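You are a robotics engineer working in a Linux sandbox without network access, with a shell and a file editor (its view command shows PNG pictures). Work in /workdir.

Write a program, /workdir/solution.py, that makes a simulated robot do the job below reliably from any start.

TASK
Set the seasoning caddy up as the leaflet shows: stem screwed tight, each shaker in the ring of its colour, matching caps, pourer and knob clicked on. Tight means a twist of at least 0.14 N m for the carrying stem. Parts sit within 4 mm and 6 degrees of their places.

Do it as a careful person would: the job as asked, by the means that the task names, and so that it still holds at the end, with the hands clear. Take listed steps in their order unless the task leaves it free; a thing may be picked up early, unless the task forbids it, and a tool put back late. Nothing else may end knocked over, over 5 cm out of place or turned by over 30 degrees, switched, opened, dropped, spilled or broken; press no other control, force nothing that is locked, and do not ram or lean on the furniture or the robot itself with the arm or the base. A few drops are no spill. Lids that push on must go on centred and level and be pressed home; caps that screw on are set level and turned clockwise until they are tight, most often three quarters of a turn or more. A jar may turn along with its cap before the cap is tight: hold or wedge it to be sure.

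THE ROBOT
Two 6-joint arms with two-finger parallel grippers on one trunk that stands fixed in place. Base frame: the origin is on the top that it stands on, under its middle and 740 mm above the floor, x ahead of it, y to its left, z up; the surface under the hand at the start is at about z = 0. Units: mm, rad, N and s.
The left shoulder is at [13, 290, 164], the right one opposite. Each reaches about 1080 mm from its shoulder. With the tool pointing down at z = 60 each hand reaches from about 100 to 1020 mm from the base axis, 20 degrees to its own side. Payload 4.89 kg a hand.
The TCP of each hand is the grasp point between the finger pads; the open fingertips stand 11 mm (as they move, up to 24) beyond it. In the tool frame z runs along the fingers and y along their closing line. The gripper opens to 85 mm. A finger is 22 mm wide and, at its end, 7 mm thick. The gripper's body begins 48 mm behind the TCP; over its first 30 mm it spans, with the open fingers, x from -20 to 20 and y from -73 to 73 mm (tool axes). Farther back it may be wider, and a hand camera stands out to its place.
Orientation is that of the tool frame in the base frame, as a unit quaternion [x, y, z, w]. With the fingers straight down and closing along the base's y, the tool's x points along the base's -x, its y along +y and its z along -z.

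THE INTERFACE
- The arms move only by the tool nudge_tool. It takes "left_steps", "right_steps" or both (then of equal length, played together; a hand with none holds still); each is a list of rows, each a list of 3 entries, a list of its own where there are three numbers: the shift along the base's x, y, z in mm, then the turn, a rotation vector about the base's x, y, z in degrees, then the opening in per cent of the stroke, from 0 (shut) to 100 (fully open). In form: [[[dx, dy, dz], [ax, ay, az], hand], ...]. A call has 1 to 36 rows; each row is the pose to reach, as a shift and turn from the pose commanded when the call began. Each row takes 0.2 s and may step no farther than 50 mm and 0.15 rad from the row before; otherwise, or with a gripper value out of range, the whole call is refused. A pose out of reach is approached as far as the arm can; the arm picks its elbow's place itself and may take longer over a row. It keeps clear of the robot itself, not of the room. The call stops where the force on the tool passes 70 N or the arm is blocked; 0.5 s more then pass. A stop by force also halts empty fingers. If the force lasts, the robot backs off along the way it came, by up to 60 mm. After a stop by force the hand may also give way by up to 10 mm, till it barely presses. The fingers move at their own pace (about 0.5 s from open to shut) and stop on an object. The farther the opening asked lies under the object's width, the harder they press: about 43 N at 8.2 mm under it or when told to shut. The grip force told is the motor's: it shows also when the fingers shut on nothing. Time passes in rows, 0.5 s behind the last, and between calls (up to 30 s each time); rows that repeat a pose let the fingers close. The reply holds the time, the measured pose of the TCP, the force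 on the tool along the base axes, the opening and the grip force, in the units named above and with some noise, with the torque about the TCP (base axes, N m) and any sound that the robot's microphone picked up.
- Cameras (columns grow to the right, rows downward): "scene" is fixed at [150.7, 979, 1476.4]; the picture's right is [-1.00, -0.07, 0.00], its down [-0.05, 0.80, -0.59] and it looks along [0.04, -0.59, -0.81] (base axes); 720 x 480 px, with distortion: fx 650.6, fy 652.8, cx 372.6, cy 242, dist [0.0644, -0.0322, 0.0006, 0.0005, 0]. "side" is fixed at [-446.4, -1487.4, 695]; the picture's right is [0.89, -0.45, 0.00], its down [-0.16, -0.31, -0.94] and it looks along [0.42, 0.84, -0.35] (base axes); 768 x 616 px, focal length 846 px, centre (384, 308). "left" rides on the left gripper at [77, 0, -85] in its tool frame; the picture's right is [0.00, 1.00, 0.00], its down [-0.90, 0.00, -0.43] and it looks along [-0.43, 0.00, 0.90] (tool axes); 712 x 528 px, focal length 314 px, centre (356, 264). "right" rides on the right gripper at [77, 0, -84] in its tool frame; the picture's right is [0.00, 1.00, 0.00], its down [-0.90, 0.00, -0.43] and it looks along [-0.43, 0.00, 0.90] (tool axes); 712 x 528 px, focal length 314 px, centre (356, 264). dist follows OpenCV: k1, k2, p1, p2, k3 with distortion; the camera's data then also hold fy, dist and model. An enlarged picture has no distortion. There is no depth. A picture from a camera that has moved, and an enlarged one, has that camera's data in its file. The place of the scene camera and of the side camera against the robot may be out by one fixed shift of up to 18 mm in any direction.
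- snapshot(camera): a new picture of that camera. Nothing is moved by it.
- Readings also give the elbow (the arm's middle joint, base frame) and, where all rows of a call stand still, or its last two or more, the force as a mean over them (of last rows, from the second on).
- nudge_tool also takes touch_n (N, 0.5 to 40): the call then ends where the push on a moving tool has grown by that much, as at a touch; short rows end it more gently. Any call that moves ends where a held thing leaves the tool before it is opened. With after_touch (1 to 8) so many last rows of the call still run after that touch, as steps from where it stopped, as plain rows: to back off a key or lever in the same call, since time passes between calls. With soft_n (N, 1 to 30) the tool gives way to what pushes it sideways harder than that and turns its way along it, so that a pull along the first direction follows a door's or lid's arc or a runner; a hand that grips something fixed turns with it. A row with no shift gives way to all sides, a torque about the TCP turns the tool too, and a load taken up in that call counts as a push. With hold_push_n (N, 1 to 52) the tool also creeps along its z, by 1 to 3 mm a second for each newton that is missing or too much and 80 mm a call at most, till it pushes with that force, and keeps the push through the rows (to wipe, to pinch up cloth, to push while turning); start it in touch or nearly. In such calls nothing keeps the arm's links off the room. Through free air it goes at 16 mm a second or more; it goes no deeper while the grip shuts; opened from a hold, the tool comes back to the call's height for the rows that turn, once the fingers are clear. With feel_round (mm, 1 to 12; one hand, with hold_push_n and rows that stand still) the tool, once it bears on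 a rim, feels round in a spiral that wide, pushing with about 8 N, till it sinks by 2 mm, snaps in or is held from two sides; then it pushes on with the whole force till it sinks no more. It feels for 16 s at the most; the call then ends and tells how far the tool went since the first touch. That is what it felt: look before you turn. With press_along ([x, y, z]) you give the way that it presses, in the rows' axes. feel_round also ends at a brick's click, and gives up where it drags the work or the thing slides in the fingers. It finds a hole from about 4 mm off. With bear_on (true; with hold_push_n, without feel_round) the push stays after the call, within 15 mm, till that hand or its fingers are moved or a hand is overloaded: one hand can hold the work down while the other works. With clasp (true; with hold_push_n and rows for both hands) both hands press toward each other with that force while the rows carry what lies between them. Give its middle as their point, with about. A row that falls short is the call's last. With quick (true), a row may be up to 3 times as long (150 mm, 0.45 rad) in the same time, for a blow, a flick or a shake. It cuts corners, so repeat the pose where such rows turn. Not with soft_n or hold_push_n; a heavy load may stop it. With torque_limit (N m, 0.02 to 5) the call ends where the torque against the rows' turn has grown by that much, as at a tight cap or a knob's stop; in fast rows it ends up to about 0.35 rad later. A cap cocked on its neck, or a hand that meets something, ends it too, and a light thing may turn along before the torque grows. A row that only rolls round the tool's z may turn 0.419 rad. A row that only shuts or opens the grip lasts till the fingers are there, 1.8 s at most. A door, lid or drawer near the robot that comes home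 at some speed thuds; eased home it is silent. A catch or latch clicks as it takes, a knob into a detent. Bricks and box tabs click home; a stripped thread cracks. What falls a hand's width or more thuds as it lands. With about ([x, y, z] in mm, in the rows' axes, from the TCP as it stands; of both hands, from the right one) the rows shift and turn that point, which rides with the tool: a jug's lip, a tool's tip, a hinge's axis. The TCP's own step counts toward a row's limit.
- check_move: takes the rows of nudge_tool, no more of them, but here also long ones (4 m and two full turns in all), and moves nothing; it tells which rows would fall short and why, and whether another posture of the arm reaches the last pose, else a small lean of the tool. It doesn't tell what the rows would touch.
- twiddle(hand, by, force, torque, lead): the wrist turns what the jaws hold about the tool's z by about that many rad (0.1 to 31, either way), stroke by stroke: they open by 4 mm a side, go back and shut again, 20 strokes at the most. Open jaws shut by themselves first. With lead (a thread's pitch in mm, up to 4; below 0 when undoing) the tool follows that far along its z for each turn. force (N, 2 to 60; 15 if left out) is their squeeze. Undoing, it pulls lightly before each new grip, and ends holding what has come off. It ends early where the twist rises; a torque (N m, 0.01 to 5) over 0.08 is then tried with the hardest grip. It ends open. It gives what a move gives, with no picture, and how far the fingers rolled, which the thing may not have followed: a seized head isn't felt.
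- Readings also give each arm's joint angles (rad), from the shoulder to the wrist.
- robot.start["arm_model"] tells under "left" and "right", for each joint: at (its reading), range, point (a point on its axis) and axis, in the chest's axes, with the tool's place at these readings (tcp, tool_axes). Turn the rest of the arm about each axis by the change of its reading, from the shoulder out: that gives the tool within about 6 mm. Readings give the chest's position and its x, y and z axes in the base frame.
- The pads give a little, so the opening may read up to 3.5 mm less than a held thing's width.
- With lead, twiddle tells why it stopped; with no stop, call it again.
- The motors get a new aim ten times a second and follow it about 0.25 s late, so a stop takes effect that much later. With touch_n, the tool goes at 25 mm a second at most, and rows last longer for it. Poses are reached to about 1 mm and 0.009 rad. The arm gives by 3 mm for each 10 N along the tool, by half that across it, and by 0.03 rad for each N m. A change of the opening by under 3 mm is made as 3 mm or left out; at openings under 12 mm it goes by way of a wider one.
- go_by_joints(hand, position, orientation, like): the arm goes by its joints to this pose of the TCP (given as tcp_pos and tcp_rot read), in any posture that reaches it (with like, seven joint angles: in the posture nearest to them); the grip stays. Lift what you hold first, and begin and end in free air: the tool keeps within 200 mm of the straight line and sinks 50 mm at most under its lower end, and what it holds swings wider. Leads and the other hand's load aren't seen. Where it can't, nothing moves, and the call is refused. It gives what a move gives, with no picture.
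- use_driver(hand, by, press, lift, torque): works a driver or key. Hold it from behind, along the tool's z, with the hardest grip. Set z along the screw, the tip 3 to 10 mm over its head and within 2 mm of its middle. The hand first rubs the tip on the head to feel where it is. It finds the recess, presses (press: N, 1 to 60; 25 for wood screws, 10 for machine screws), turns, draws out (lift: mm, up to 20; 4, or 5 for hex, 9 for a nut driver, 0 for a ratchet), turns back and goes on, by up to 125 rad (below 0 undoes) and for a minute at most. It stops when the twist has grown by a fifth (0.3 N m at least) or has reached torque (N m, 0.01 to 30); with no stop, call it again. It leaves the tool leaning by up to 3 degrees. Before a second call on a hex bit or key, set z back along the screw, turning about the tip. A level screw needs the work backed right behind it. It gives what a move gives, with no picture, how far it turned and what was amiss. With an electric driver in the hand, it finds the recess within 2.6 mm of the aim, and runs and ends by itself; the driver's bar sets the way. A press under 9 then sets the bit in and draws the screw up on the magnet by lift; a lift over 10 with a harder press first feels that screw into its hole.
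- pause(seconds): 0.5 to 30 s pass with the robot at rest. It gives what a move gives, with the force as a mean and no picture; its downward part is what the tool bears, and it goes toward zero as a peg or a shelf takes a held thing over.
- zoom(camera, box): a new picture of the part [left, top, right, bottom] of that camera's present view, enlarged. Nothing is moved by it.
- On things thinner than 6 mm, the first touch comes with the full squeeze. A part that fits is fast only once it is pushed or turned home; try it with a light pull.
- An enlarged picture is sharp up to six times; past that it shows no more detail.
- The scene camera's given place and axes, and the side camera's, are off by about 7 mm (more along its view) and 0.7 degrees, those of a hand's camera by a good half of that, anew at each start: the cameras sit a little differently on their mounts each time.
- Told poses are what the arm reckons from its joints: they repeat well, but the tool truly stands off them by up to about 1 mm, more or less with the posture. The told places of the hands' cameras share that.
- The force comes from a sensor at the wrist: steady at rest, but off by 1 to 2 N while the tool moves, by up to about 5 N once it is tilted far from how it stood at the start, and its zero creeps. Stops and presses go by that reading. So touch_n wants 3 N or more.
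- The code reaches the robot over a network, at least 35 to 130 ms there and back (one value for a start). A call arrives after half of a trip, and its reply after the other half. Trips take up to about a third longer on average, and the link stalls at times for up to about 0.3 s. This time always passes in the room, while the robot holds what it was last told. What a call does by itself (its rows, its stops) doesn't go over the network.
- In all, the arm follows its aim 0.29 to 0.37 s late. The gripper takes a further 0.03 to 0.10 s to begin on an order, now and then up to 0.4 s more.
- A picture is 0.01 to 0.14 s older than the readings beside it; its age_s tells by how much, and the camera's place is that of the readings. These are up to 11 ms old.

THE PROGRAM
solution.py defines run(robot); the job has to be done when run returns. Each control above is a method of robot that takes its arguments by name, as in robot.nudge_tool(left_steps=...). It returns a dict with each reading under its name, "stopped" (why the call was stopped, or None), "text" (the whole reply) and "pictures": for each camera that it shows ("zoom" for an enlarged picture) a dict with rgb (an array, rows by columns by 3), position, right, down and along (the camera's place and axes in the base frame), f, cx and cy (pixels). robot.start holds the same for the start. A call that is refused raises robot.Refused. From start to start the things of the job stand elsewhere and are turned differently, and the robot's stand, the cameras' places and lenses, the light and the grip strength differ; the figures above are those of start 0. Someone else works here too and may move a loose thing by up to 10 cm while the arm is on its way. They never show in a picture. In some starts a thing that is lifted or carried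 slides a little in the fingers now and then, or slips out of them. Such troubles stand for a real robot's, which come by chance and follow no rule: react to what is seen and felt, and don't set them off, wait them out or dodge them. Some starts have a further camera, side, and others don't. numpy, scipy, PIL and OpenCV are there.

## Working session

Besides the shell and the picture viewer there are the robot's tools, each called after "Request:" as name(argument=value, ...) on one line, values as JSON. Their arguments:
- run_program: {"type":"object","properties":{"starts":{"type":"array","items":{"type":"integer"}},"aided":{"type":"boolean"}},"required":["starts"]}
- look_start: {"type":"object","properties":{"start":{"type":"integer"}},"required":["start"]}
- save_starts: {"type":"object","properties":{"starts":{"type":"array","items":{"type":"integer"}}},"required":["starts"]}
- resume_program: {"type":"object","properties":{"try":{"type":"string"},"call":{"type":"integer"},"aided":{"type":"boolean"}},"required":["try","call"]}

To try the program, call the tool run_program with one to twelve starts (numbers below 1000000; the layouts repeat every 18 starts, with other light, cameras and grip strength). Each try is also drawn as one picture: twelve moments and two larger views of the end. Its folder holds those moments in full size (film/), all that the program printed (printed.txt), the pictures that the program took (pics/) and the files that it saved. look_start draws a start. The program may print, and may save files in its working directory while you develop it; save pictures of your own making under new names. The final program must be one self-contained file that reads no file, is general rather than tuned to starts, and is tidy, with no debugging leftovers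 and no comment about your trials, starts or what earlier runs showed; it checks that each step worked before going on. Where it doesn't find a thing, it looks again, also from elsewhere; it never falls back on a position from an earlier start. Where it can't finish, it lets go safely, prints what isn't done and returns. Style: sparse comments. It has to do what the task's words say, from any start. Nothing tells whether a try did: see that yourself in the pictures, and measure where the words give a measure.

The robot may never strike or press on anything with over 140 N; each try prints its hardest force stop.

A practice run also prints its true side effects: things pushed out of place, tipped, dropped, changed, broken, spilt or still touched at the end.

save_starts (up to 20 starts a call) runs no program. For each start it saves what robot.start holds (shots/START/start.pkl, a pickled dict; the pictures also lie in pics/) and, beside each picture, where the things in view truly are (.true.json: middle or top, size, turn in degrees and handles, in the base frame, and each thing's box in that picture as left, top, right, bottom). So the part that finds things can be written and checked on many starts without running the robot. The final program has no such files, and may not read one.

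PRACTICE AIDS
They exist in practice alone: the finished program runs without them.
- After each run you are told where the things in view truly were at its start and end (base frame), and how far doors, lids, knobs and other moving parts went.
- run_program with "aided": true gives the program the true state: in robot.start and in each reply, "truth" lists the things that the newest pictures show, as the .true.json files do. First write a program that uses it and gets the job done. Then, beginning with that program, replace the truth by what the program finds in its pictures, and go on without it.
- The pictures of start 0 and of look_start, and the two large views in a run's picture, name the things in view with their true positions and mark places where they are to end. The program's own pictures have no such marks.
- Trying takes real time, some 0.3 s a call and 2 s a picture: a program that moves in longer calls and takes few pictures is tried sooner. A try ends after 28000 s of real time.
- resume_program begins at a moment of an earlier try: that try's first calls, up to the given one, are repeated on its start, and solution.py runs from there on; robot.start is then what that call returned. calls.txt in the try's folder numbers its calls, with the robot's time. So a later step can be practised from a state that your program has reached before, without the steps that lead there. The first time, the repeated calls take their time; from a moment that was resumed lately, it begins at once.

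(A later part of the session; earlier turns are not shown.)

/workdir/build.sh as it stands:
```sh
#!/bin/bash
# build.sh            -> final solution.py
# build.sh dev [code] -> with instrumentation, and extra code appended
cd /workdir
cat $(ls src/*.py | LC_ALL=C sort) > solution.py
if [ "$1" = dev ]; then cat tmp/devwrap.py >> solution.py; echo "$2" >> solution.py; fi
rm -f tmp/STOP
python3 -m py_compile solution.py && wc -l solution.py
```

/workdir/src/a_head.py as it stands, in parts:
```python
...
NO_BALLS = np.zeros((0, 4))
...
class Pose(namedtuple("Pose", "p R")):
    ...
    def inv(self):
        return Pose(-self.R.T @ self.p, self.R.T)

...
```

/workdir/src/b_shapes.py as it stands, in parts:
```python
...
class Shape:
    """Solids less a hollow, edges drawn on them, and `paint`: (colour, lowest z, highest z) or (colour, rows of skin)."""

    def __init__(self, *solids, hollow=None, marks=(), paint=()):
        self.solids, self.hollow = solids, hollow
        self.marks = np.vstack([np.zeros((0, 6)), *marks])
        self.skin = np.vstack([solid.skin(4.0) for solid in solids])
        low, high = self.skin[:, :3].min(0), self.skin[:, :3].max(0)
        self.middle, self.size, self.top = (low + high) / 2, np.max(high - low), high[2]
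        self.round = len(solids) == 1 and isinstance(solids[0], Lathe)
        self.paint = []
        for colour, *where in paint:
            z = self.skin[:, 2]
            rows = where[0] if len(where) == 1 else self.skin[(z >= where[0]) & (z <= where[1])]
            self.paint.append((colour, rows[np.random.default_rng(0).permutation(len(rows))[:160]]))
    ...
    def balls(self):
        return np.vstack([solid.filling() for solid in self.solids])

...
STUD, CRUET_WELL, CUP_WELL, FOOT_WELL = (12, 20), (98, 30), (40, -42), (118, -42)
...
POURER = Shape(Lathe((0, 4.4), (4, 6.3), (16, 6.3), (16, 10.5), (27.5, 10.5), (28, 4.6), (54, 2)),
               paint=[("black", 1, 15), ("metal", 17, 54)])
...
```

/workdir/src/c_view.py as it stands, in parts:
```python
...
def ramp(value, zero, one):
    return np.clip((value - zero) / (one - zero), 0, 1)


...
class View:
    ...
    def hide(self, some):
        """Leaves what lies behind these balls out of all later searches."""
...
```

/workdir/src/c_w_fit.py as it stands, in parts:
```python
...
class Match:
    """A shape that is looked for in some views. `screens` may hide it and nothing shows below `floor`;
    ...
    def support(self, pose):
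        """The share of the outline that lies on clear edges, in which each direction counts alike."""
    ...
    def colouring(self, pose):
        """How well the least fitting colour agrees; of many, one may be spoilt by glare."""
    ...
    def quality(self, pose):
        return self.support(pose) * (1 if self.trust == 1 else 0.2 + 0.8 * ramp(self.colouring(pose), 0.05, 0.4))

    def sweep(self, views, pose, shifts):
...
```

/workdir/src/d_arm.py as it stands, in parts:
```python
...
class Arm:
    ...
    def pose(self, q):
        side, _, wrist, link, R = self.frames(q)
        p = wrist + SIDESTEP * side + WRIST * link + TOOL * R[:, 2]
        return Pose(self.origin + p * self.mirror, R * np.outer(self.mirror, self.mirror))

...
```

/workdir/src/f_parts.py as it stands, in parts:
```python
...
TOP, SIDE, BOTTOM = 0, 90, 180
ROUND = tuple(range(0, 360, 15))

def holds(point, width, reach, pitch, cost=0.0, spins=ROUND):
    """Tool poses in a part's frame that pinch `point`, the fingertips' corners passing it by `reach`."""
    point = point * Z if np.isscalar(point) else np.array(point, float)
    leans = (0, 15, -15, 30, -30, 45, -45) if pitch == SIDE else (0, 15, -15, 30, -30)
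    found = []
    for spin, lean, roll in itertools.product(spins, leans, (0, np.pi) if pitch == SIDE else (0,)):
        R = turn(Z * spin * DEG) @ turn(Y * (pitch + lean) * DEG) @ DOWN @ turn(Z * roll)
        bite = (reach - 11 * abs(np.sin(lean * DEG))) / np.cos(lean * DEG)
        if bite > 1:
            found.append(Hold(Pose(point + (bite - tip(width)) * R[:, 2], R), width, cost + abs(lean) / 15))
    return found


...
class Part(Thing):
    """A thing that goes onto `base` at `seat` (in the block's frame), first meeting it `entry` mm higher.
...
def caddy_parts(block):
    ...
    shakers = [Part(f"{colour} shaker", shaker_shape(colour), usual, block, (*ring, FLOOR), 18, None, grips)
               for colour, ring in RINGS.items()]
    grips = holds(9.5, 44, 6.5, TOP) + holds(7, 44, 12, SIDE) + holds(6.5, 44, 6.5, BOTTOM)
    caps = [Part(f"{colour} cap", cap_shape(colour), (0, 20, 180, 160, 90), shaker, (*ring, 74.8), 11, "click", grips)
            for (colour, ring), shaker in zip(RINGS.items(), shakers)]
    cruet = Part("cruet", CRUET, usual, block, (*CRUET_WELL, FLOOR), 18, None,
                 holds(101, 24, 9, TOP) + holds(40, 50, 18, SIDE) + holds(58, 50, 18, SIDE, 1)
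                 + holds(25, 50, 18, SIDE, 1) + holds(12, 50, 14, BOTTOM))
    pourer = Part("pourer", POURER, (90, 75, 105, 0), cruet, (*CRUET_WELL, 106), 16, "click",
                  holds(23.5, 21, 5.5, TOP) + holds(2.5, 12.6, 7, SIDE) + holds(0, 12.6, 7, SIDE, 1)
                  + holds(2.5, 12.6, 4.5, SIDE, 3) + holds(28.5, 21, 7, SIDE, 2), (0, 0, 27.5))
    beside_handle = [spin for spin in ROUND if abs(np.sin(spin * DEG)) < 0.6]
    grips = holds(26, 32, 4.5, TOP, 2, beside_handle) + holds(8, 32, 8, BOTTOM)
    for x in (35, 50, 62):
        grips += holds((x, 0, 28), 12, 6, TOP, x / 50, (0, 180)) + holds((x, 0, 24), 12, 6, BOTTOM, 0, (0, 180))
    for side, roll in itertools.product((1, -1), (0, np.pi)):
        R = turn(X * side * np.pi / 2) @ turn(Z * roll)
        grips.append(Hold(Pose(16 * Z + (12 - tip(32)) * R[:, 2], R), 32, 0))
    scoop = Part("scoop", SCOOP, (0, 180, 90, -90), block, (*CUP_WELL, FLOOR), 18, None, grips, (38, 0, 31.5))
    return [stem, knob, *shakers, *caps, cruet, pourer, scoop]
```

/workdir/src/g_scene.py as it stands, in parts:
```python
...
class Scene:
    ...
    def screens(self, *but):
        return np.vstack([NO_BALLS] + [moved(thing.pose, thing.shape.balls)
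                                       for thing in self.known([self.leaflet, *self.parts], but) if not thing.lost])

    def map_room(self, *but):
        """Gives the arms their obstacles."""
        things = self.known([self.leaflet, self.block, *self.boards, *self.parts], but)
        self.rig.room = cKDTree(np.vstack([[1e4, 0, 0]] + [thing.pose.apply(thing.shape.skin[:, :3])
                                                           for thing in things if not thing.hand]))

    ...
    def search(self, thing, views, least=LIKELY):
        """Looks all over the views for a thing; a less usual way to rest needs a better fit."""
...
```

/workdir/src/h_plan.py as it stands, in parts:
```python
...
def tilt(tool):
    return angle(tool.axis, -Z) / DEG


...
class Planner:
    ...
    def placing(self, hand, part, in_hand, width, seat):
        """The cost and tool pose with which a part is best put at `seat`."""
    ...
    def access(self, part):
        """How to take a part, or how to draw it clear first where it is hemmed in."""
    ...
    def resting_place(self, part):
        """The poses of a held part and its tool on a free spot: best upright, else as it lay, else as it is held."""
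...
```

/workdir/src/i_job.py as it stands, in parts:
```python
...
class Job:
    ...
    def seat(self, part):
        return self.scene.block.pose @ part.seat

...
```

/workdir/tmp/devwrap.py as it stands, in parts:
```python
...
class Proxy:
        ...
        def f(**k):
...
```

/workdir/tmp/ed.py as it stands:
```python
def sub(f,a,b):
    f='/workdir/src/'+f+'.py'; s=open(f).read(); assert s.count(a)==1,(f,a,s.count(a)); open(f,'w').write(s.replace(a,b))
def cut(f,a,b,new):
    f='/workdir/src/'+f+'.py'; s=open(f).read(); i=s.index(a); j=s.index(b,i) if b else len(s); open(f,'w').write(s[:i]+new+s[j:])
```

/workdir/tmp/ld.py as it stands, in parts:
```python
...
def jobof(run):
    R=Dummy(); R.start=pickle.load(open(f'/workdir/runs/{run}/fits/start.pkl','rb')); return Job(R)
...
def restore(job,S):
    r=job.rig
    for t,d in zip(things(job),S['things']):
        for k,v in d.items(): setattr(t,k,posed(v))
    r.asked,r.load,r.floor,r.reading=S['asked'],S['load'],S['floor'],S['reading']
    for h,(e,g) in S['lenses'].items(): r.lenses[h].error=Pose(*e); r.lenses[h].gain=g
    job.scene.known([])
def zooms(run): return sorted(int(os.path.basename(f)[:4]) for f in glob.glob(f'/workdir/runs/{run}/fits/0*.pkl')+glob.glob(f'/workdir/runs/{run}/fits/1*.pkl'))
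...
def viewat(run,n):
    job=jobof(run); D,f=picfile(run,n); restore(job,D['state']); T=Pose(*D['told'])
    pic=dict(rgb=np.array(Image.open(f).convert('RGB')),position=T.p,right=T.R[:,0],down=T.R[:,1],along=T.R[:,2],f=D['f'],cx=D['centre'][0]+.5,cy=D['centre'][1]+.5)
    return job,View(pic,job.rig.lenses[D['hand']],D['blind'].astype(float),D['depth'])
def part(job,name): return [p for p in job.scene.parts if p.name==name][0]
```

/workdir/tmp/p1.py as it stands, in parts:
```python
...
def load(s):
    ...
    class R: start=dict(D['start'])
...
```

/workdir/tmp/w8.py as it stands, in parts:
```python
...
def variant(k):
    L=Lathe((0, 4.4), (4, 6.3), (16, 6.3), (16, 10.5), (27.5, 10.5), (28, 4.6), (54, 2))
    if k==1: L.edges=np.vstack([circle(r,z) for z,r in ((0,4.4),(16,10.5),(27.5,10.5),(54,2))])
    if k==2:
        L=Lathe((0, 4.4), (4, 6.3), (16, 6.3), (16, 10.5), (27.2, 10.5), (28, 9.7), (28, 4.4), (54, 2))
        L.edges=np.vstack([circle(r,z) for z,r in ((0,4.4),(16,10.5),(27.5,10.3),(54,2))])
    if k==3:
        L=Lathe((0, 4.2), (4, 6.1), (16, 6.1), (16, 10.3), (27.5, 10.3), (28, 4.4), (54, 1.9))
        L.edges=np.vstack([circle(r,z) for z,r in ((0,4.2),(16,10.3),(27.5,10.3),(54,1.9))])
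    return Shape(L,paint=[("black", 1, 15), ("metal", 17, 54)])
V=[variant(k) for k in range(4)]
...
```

```bash
cd /workdir && sed -n 60,142p src/c_view.py; cat > tmp/w9.py <<'E'
exec(open('/workdir/tmp/ld.py').read())
names={'stem':'carrying stem','knob':'wooden knob','scoop':'measuring scoop','pourer':'oil pourer','cruet':'oil cruet'}
for run in sys.argv[2:]:
    zs=zooms(run); n=min(int(f.split('_')[-1][:-4]) for f in glob.glob(f'/workdir/runs/{run}/fits/state_*'))
    views=[viewat(run,z)[1] for z in zs[:16]]; job=jobof(run); restore(job,pickle.load(open(f'/workdir/runs/{run}/fits/state_{n}.pkl','rb'))); sc=job.scene
    for name in sys.argv[1].split(','):
        p=part(job,name); keep=p.pose,p.lost
        q0=Match(p.shape,views,sc.screens(p)).quality(p.pose) if p.pose else 0
        for v in views: v.hide(sc.screens())
        real=sc.screens; extra=balls(p.middle,45) if p.pose else NO_BALLS
        for v in views: v.hide(np.vstack([real(),extra]))
        sc.screens=lambda *b: np.vstack([real(*b),extra]); p.lost=True
        q=sc.search(p,views,0.0); print(run,name,f'true {q0:.2f} false {q:.2f}',p.middle,flush=True)
        sc.screens=real; p.pose,p.lost=keep
E
R=($(ls runs | grep -E '^016_start')); (python3 tmp/w9.py "pourer,scoop,black cap" ${R[@]:0:6} > tmp/o1.txt 2>&1 & python3 tmp/w9.py "pourer,scoop,black cap" ${R[@]:6:6} > tmp/o2.txt 2>&1; wait); cat tmp/o1.txt tmp/o2.txt | sed -E 's/ +/ /g' | sort -k2,2
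```

```text
        half = np.clip(size * self.f / depth / self.size[1], 1 / 6, 0.95) * self.size / 2
        middle = np.clip(self.centre + self.f * local[:2] / depth, half, self.size - half)
        return np.r_[middle - half, middle + half]


class View:
    """One picture; `blind` are the robot's balls and `depth` is the distance to what it looks at."""

    def __init__(self, picture, lens, blind, depth):
        self.told, self.lens, self.f = camera_pose(picture), lens, picture["f"]
        self.centre = np.array([picture["cx"], picture["cy"]]) - 0.5
        self.image = cv2.GaussianBlur(np.asarray(picture["rgb"], np.uint8), (0, 0), 0.8)
        self.size = np.array(self.image.shape[1::-1])
        self.depth, self.blind, self.cache = depth, self.within(blind), {}
        self.open = np.ones(self.size[::-1] // 6, np.uint8)
        self.hide(blind)

    @property
    def pose(self):
        return self.told @ self.lens.error

    def rays(self, pixels):
        return np.c_[(pixels - self.centre) / self.f, np.ones(len(pixels))] @ self.pose.R.T

    def pixels(self, points):
        local = self.pose.inv().apply(points)
        return self.centre + self.f * local[..., :2] / np.maximum(local[..., 2:], 1e-3)

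    def within(self, some):
        corners = self.rays(np.array([[0, 0], [1, 0], [1, 1], [0, 1]]) * self.size)
        inward = unit(np.cross(corners, np.roll(corners, -1, 0)))
        return some[((some[:, :3] - self.pose.p) @ inward.T).min(1) > -some[:, 3] - 10]

    def hide(self, some):
        """Leaves what lies behind these balls out of all later searches."""
        rows, columns = np.nonzero(self.open)
        pixels = (np.c_[columns, rows] + 0.5) * self.size / self.open.shape[::-1]
        for batch in np.array_split(self.within(some), len(some) // 200 + 1):
            gone = screened(self.pose.p, self.pose.p + 1e4 * self.rays(pixels), batch)
            self.open[rows[gone], columns[gone]] = 0
        for maps in self.cache.values():
            maps *= self.mask(maps.shape[:0:-1])

    def mask(self, size):
        return np.pad(cv2.resize(self.open, size, interpolation=cv2.INTER_NEAREST_EXACT)[1:-1, 1:-1], 1)

    def maps(self, grain):
        """Edge and colour shares as 1 to 255 in cells `grain` mm wide; 0 where nothing can be seen."""
        if grain not in self.cache:
            size = np.round(self.size / max(2.0, grain * self.f / self.depth)).astype(int)
            fine = cv2.resize(self.image, 2 * size, interpolation=cv2.INTER_AREA) * self.lens.gain
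            coarse, mask = cv2.resize(fine, size, interpolation=cv2.INTER_AREA), self.mask(size)
            table = np.percentile(coarse.max(2)[mask >= mask.max()], 30) + 1
            shares = [cv2.resize(share, size, interpolation=cv2.INTER_AREA) for share in edge_shares(fine)]
            shares += [cv2.blur(share, (3, 3)) for share in colour_shares(coarse, table)]
            self.cache[grain] = (1 + 254 * np.clip(shares, 0, 1)).astype(np.uint8) * mask
        return self.cache[grain]

    def lookup(self, grain, channels, points, shifts):
        """The maps' values at each point under each shift."""
        maps = self.maps(grain)
        scale = maps.shape[:0:-1] / self.size
        K = np.c_[np.diag(self.f * scale), (self.centre + 0.5) * scale]
        K = np.vstack([K, Z]) @ self.pose.R.T
        u, v, w = (K @ shifts.T).astype(np.float32)[..., None] + (K @ (points - self.pose.p).T).astype(np.float32)[:, None]
        w = np.maximum(w, 1e-3)
        u, v = (np.clip(c / w, 0, n - 1).astype(np.int32) for c, n in ((u, maps.shape[2]), (v, maps.shape[1])))
        return maps.take((np.int32(channels) * maps.shape[1] + v) * maps.shape[2] + u)

    def frames(self, points, margin=4):
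        pixels = self.pixels(points)
        return np.all((pixels > margin) & (pixels < self.size - 1 - margin), -1)

    def sees(self, points, screens=NO_BALLS):
        seen = self.frames(points)
        seen[seen] = ~screened(self.pose.p, points[seen], np.vstack([self.blind, self.within(screens)]))
        return seen

    def sample(self, pixels):
        pixels = np.asarray(pixels, np.float32)
        return cv2.remap(self.image, pixels[..., 0], pixels[..., 1], cv2.INTER_LINEAR,
                         borderMode=cv2.BORDER_REPLICATE).astype(np.float32)

016_start54 black cap true 0.41 false 0.35 [410.2 144.2 17.76]
016_start57 black cap true 0.57 false 0.41 [ 163.9 -106.34 16.49]
016_start59 black cap true 0.63 false 0.31 [ 52.74 190.46 17.75]
016_start60 black cap true 0.71 false 0.40 [180.29 239.74 17.74]
016_start61 black cap true 0.63 false 0.42 [226.4 186.27 13.11]
016_start62 black cap true 0.74 false 0.40 [ 536.34 -406.33 4.1 ]
016_start63 black cap true 0.52 false 0.39 [ 173.7 -229.9 11.89]
016_start65 black cap true 0.62 false 0.38 [ 49.9 -240.05 2.92]
016_start67 black cap true 0.70 false 0.36 [ 460.39 -117.53 11.5 ]
016_start69 black cap true 0.58 false 0.41 [ 546.35 -411.52 12.88]
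016_start70 black cap true 0.56 false 0.40 [ 558.65 -415.16 9.8 ]
016_start71 black cap true 0.65 false 0.30 [ 312.11 -193.23 19.98]
016_start54 pourer true 0.54 false 0.22 [204.68 302.82 7.06]
016_start57 pourer true 0.00 false 0.33 [ 517.65 -237.67 10.62]
016_start59 pourer true 0.46 false 0.23 [373.81 334.95 25.9 ]
016_start60 pourer true 0.48 false 0.24 [175.35 410.8 18.35]
016_start61 pourer true 0.43 false 0.26 [ 427.55 -301.71 10.46]
016_start62 pourer true 0.42 false 0.25 [149.82 255.62 9.6 ]
016_start63 pourer true 0.00 false 0.32 [ 477.21 -109.44 10.72]
016_start65 pourer true 0.46 false 0.25 [ 378.18 -429.53 28.39]
016_start67 pourer true 0.43 false 0.26 [ 382.49 -427.77 35.28]
016_start69 pourer true 0.00 false 0.46 [ 299.2 -344.24 19.8 ]
016_start70 pourer true 0.31 false 0.26 [ 429.76 -479.63 27.89]
016_start71 pourer true 0.49 false 0.21 [ 330.22 -181.28 15.12]
016_start54 scoop true 0.56 false 0.42 [228.1 317.28 24.88]
016_start57 scoop true 0.50 false 0.26 [ 473.49 -356.49 17.09]
016_start59 scoop true 0.68 false 0.26 [ 401.87 -268.24 25.06]
016_start60 scoop true 0.57 false 0.31 [172.95 268.84 23.39]
016_start61 scoop true 0.59 false 0.26 [ 180.26 -368.93 13.75]
016_start62 scoop true 0.45 false 0.34 [510.9 274.43 19.6 ]
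016_start63 scoop true 0.57 false 0.27 [ 226.02 -346.25 12.9 ]
016_start65 scoop true 0.49 false 0.24 [ 406.66 -453.5 25.8 ]
016_start67 scoop true 0.49 false 0.29 [ 496.22 -122.24 15.66]
016_start69 scoop true 0.58 false 0.28 [608.76 379.45 21.74]
016_start70 scoop true 0.55 false 0.23 [530.39 38.8 11.52]
016_start71 scoop true 0.37 false 0.28 [318.24 278.36 18.45]
```

```bash
cd /workdir && python3 - <<'E'
exec(open('/workdir/tmp/ed.py').read())
sub('b_shapes','''    """Solids less a hollow, edges drawn on them, and `paint`: (colour, lowest z, highest z) or (colour, rows of skin)."""

    def __init__(self, *solids, hollow=None, marks=(), paint=()):
        self.solids, self.hollow = solids, hollow
''','''    """Solids less a hollow, edges drawn on them, and `paint`: (colour, lowest z, highest z) or (colour, rows of skin).
    `contrast` tells how well its edges show against the table."""

    def __init__(self, *solids, hollow=None, marks=(), paint=(), contrast=1.0):
        self.solids, self.hollow, self.contrast = solids, hollow, contrast
''')
sub('b_shapes','''("metal", 17, 54)])''','''("metal", 17, 54)], contrast=0.8)''')
sub('c_w_fit','''        return self.support(pose) * (1 if self.trust == 1 else 0.2 + 0.8 * ramp(self.colouring(pose), 0.05, 0.4))
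''','''        if self.trust == 1:
            return self.support(pose)
        return self.support(pose) / self.shape.contrast * (0.2 + 0.8 * ramp(self.colouring(pose), 0.05, 0.4))
''')
cut('f_parts','''    pourer = Part(''','''    beside_handle''','''    grips = holds(23.5, 21, 5.5, TOP) + holds(28.5, 21, 7, SIDE, 2) + holds(3.5, 12.6, 8.7, SIDE, 2, leans=(30,))
    for height, reach, cost in ((2.5, 7, 0), (0, 7, 1), (2.5, 4.5, 3)):
        grips += holds(height, 12.6, reach, SIDE, cost, leans=(0, 15, -15, -30))
    pourer = Part("pourer", POURER, (90, 75, 105, 0), cruet, (*CRUET_WELL, 106), 16, "click", grips, (0, 0, 27.5))
''')
sub('f_parts','''cost=0.0, spins=ROUND):''','''cost=0.0, spins=ROUND, leans=None):''')
sub('f_parts','''    leans = (0, 15, -15, 30, -30, 45, -45) if pitch == SIDE else (0, 15, -15, 30, -30)
''','''    leans = leans or (0, 15, -15, 30, -30, 45, -45)[:7 if pitch == SIDE else 5]
''')
E
cat > tmp/w10.py <<'E'
exec(open('/workdir/tmp/ld.py').read())
def st(run,n):
    job=jobof(run); restore(job,pickle.load(open(f'/workdir/runs/{run}/fits/state_{n}.pkl','rb'))); job.scene.map_room(); return job
for run,n,name in (('016_start62',482,'scoop'),('016_start65',488,'scoop'),('016_start60',426,'scoop')):
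    job=st(run,n); p=part(job,name); t=time.time(); pose,tool=job.planner.resting_place(p); print(run,pose.p,pose.axis,tilt(tool),time.time()-t)
for run,n,name in (('016_start62',468,'scoop'),('016_start65',467,'scoop'),('016_start60',360,'scoop'),('016_start70',330,'pourer'),('016_start70',394,'pourer')):
    job=st(run,n); p=part(job,name); job.scene.map_room(p); t=time.time(); a=job.planner.access(p)
    h=a[1]; print(run,a[0],h.width,a[2],h.pose.p,h.pose.R[:,1],h.pose.axis,'place',job.planner.placing(a[0],p,h.pose.inv(),h.width,job.seat(p))[0],round(time.time()-t,1))
E
python3 tmp/w10.py; cat tmp/p1.py
```

```text
016_start62 [293.4  372.99   7.5 ] [0. 0. 1.] 14.999999999999995 0.04306316375732422
016_start65 [ 345.71 -319.79    7.5 ] [0. 0. 1.] 43.60041671421109 0.038489580154418945
016_start60 [ 330.87 -260.25    7.5 ] [0. 0. 1.] 14.999999999999995 0.038819074630737305
016_start62 right 32 56 [-4.91  2.84 47.17] [0.5  0.87 0.  ] [ 0.22 -0.13 -0.97] place inf 0.8
016_start65 right 32 56 [-5.67  0.   47.17] [0. 1. 0.] [ 0.26  0.   -0.97] place inf 0.8
016_start60 right 32 56 [ 0.    0.   45.13] [0.26 0.97 0.  ] [ 0.  0. -1.] place 2.00705498369421 1.0
016_start70 right 12.6 36.6 [ 0.   18.18 -7.  ] [-1.  0.  0.] [-0.   -0.87  0.5 ] place inf 1.1
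016_start70 left 12.6 36.6 [ -0.   -18.18  -7.  ] [-1.  0. -0.] [0.   0.87 0.5 ] place inf 1.3
exec(open('/workdir/tmp/env.py').read())
def load(s):
    D=pickle.load(open(glob.glob(f'/workdir/runs/0[01][06]_start{s}/shots.pkl')[0],'rb'))
    class R: start=dict(D['start'])
    rig=Rig(R); sc=Scene(rig); F=pickle.load(open(f'/workdir/tmp/found_{s}.pkl','rb'))
    for i,th in enumerate([sc.leaflet,sc.block,*sc.boards,*sc.parts]):
        if th.name+str(i) in F:
            th.pose=Pose(*F[th.name+str(i)]); th.lost=False
            if i>3:
                if 'cap' in th.name and th.pose.axis[2]<-.5: th.pose=th.pose@Pose(16*Z,DOWN)
                P=th.pose.apply(th.shape.skin[:,:3]); low=(P[:,2]-sc.ground(P[:,:2])).min()
                if abs(low)<4: th.pose=th.pose.shifted(-low*Z)
    return rig,sc,Planner(sc)
if __name__=='__main__':
  for s in map(int,sys.argv[1:]):
    rig,sc,pl=load(s); o=f'{s}({s%18}): '; t00=time.time()
    for p in sc.parts:
        if p.lost: p.seated=True; p.lost=False; continue
        if p.shape.round: p.pose=levelled(p.pose)
        sc.map_room(p); t0=time.time()
        g=pl.access(p)
        for _ in range(4):
            if g and g[1].drag is not None:
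                T=p.pose@g[1].pose; o+=f'<ROLL {p.name} {g[0]} {g[1].drag.round()} tilt{tilt(T):.0f}> '; p.pose=p.pose.shifted(g[1].drag/(2 if p.rolls else 1)); p.tries+=1; g=pl.access(p)
        p.tries=0
        if not g: o+=f'!!{p.name} NONE {p.middle.round()} '
        else:
            h,hold,op=g; tool=p.pose@hold.pose; c=pl.crowding(h,tool,hold.width,op); ih=hold.pose.inv(); x=''
            if not p.upright(ih):
                p.hand=h; p.in_hand=ih; rig.reading[h+'_width']=hold.width; rig.load[h]=moved(ih,p.shape.balls)
                try:
                    pose,h2=pl.meeting(p); x=f' HO z{pose.p[2]:.0f} t{tilt(pose):.0f}/{tilt(pose@ih@h2.pose):.0f} lean{angle(h2.pose.axis,-Z)/DEG:.0f} A{hold.width}'
                    rig.load[h]=NO_BALLS; p.hand=None; hp=OTHER[h]; ih=h2.pose.inv(); hold=h2
                except (Trouble,TypeError) as e: x=' !!'+str(e); rig.load[h]=NO_BALLS; p.hand=None; hp=h
            else: hp=h
            pc,pt=pl.placing(hp,p,ih,hold.width,sc.block.pose@p.seat)
            if x or c>1 or pc>2.5 or tilt(tool)>10 or op-g[1].width<20 or time.time()-t0>3: o+=f'[{p.name} {h[0]} tilt{tilt(tool):.0f} op+{op-g[1].width:.0f} c{c:.1f}{x} pc{pc:.1f} {time.time()-t0:.0f}s] '
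        p.seated=True
    print(o,'%.0fs'%(time.time()-t00),flush=True)
```

```bash
cd /workdir && (python3 tmp/p1.py 18 19 20 21 22 23 24 25 26 > tmp/o1.txt 2>&1 & python3 tmp/p1.py 27 28 29 30 31 32 33 34 35 > tmp/o2.txt 2>&1; wait); cat tmp/o1.txt tmp/o2.txt | grep -oE '^[0-9]+\([0-9]+\)|\[(pourer|scoop)[^]]*\]|!![^[]*|<ROLL[^>]*>|Error.*' | tr '\n' ' ' | sed -E 's/ ([0-9]+\([0-9]+\))/\n\1/g'; ./build.sh dev "LIMIT_T=1600; LIMIT_TRIES=8"
```

```text
18(0) [pourer r tilt13 op+24 c0.0 HO z178 t32/44 lean0 A12.6 pc0.0 2s]
19(1) [pourer r tilt16 op+24 c0.0 HO z173 t46/60 lean0 A12.6 pc0.0 1s] [scoop l tilt10 op+24 c0.0 pc1.5 0s]
20(2) [pourer r tilt17 op+24 c0.0 HO z171 t31/44 lean0 A12.6 pc0.0 2s] [scoop l tilt15 op+24 c0.0 pc0.8 1s]
21(3) [pourer r tilt1 op+24 c0.0 HO z172 t33/57 lean0 A12.6 pc0.0 1s]
22(4) [pourer r tilt2 op+24 c0.0 HO z173 t49/42 lean0 A12.6 pc0.0 1s] [scoop l tilt15 op+24 c0.0 pc1.4 1s]
23(5) [pourer r tilt2 op+24 c0.0 HO z173 t38/52 lean0 A12.6 pc0.0 1s]
24(6) [pourer r tilt4 op+24 c0.0 HO z171 t53/37 lean0 A12.6 pc0.0 1s]
25(7) [pourer r tilt2 op+24 c0.1 HO z170 t38/53 lean0 A12.6 pc0.0 1s] [scoop l tilt15 op+24 c0.0 pc0.9 1s]
26(8) [pourer r tilt2 op+14 c1.4 HO z171 t38/52 lean0 A12.6 pc0.0 3s] [scoop r tilt8 op+24 c5.3 pc2.2 1s]
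27(9) [pourer r tilt1 op+24 c0.0 HO z171 t53/37 lean0 A12.6 pc0.0 1s]
28(10) [pourer r tilt0 op+24 c0.0 HO z175 t40/50 lean0 A12.6 pc0.0 1s] [scoop l tilt15 op+24 c0.0 pc0.6 0s]
29(11) [pourer r tilt3 op+24 c0.1 HO z175 t40/50 lean0 A12.6 pc0.0 1s] [scoop r tilt8 op+24 c0.0 pcinf 1s]
30(12) [pourer r tilt1 op+24 c0.0 HO z177 t39/53 lean0 A12.6 pc0.0 1s] [scoop l tilt16 op+24 c0.0 pc1.5 0s]
31(13) [pourer r tilt2 op+24 c0.0 HO z186 t45/45 lean0 A12.6 pc0.0 1s] [scoop l tilt13 op+24 c0.0 pc0.8 1s]
32(14) <ROLL cruet left [-36.  -0.   0.] tilt0> [pourer r tilt16 op+24 c0.0 HO z170 t49/56 lean0 A12.6 pc0.0 1s]
33(15) [pourer r tilt1 op+24 c0.0 HO z172 t46/44 lean0 A12.6 pc0.0 1s] [scoop l tilt11 op+24 c0.0 pc0.8 1s]
34(16) [pourer r tilt15 op+24 c0.0 HO z172 t51/54 lean0 A12.6 pc0.0 1s] [scoop l tilt15 op+24 c0.0 pc0.9 1s]
35(17) [pourer r tilt14 op+24 c0.0 HO z178 t32/44 lean0 A12.6 pc0.0 2s] [scoop r tilt15 op+24 c0.0 pc1.6 1s] 2026 solution.py
```

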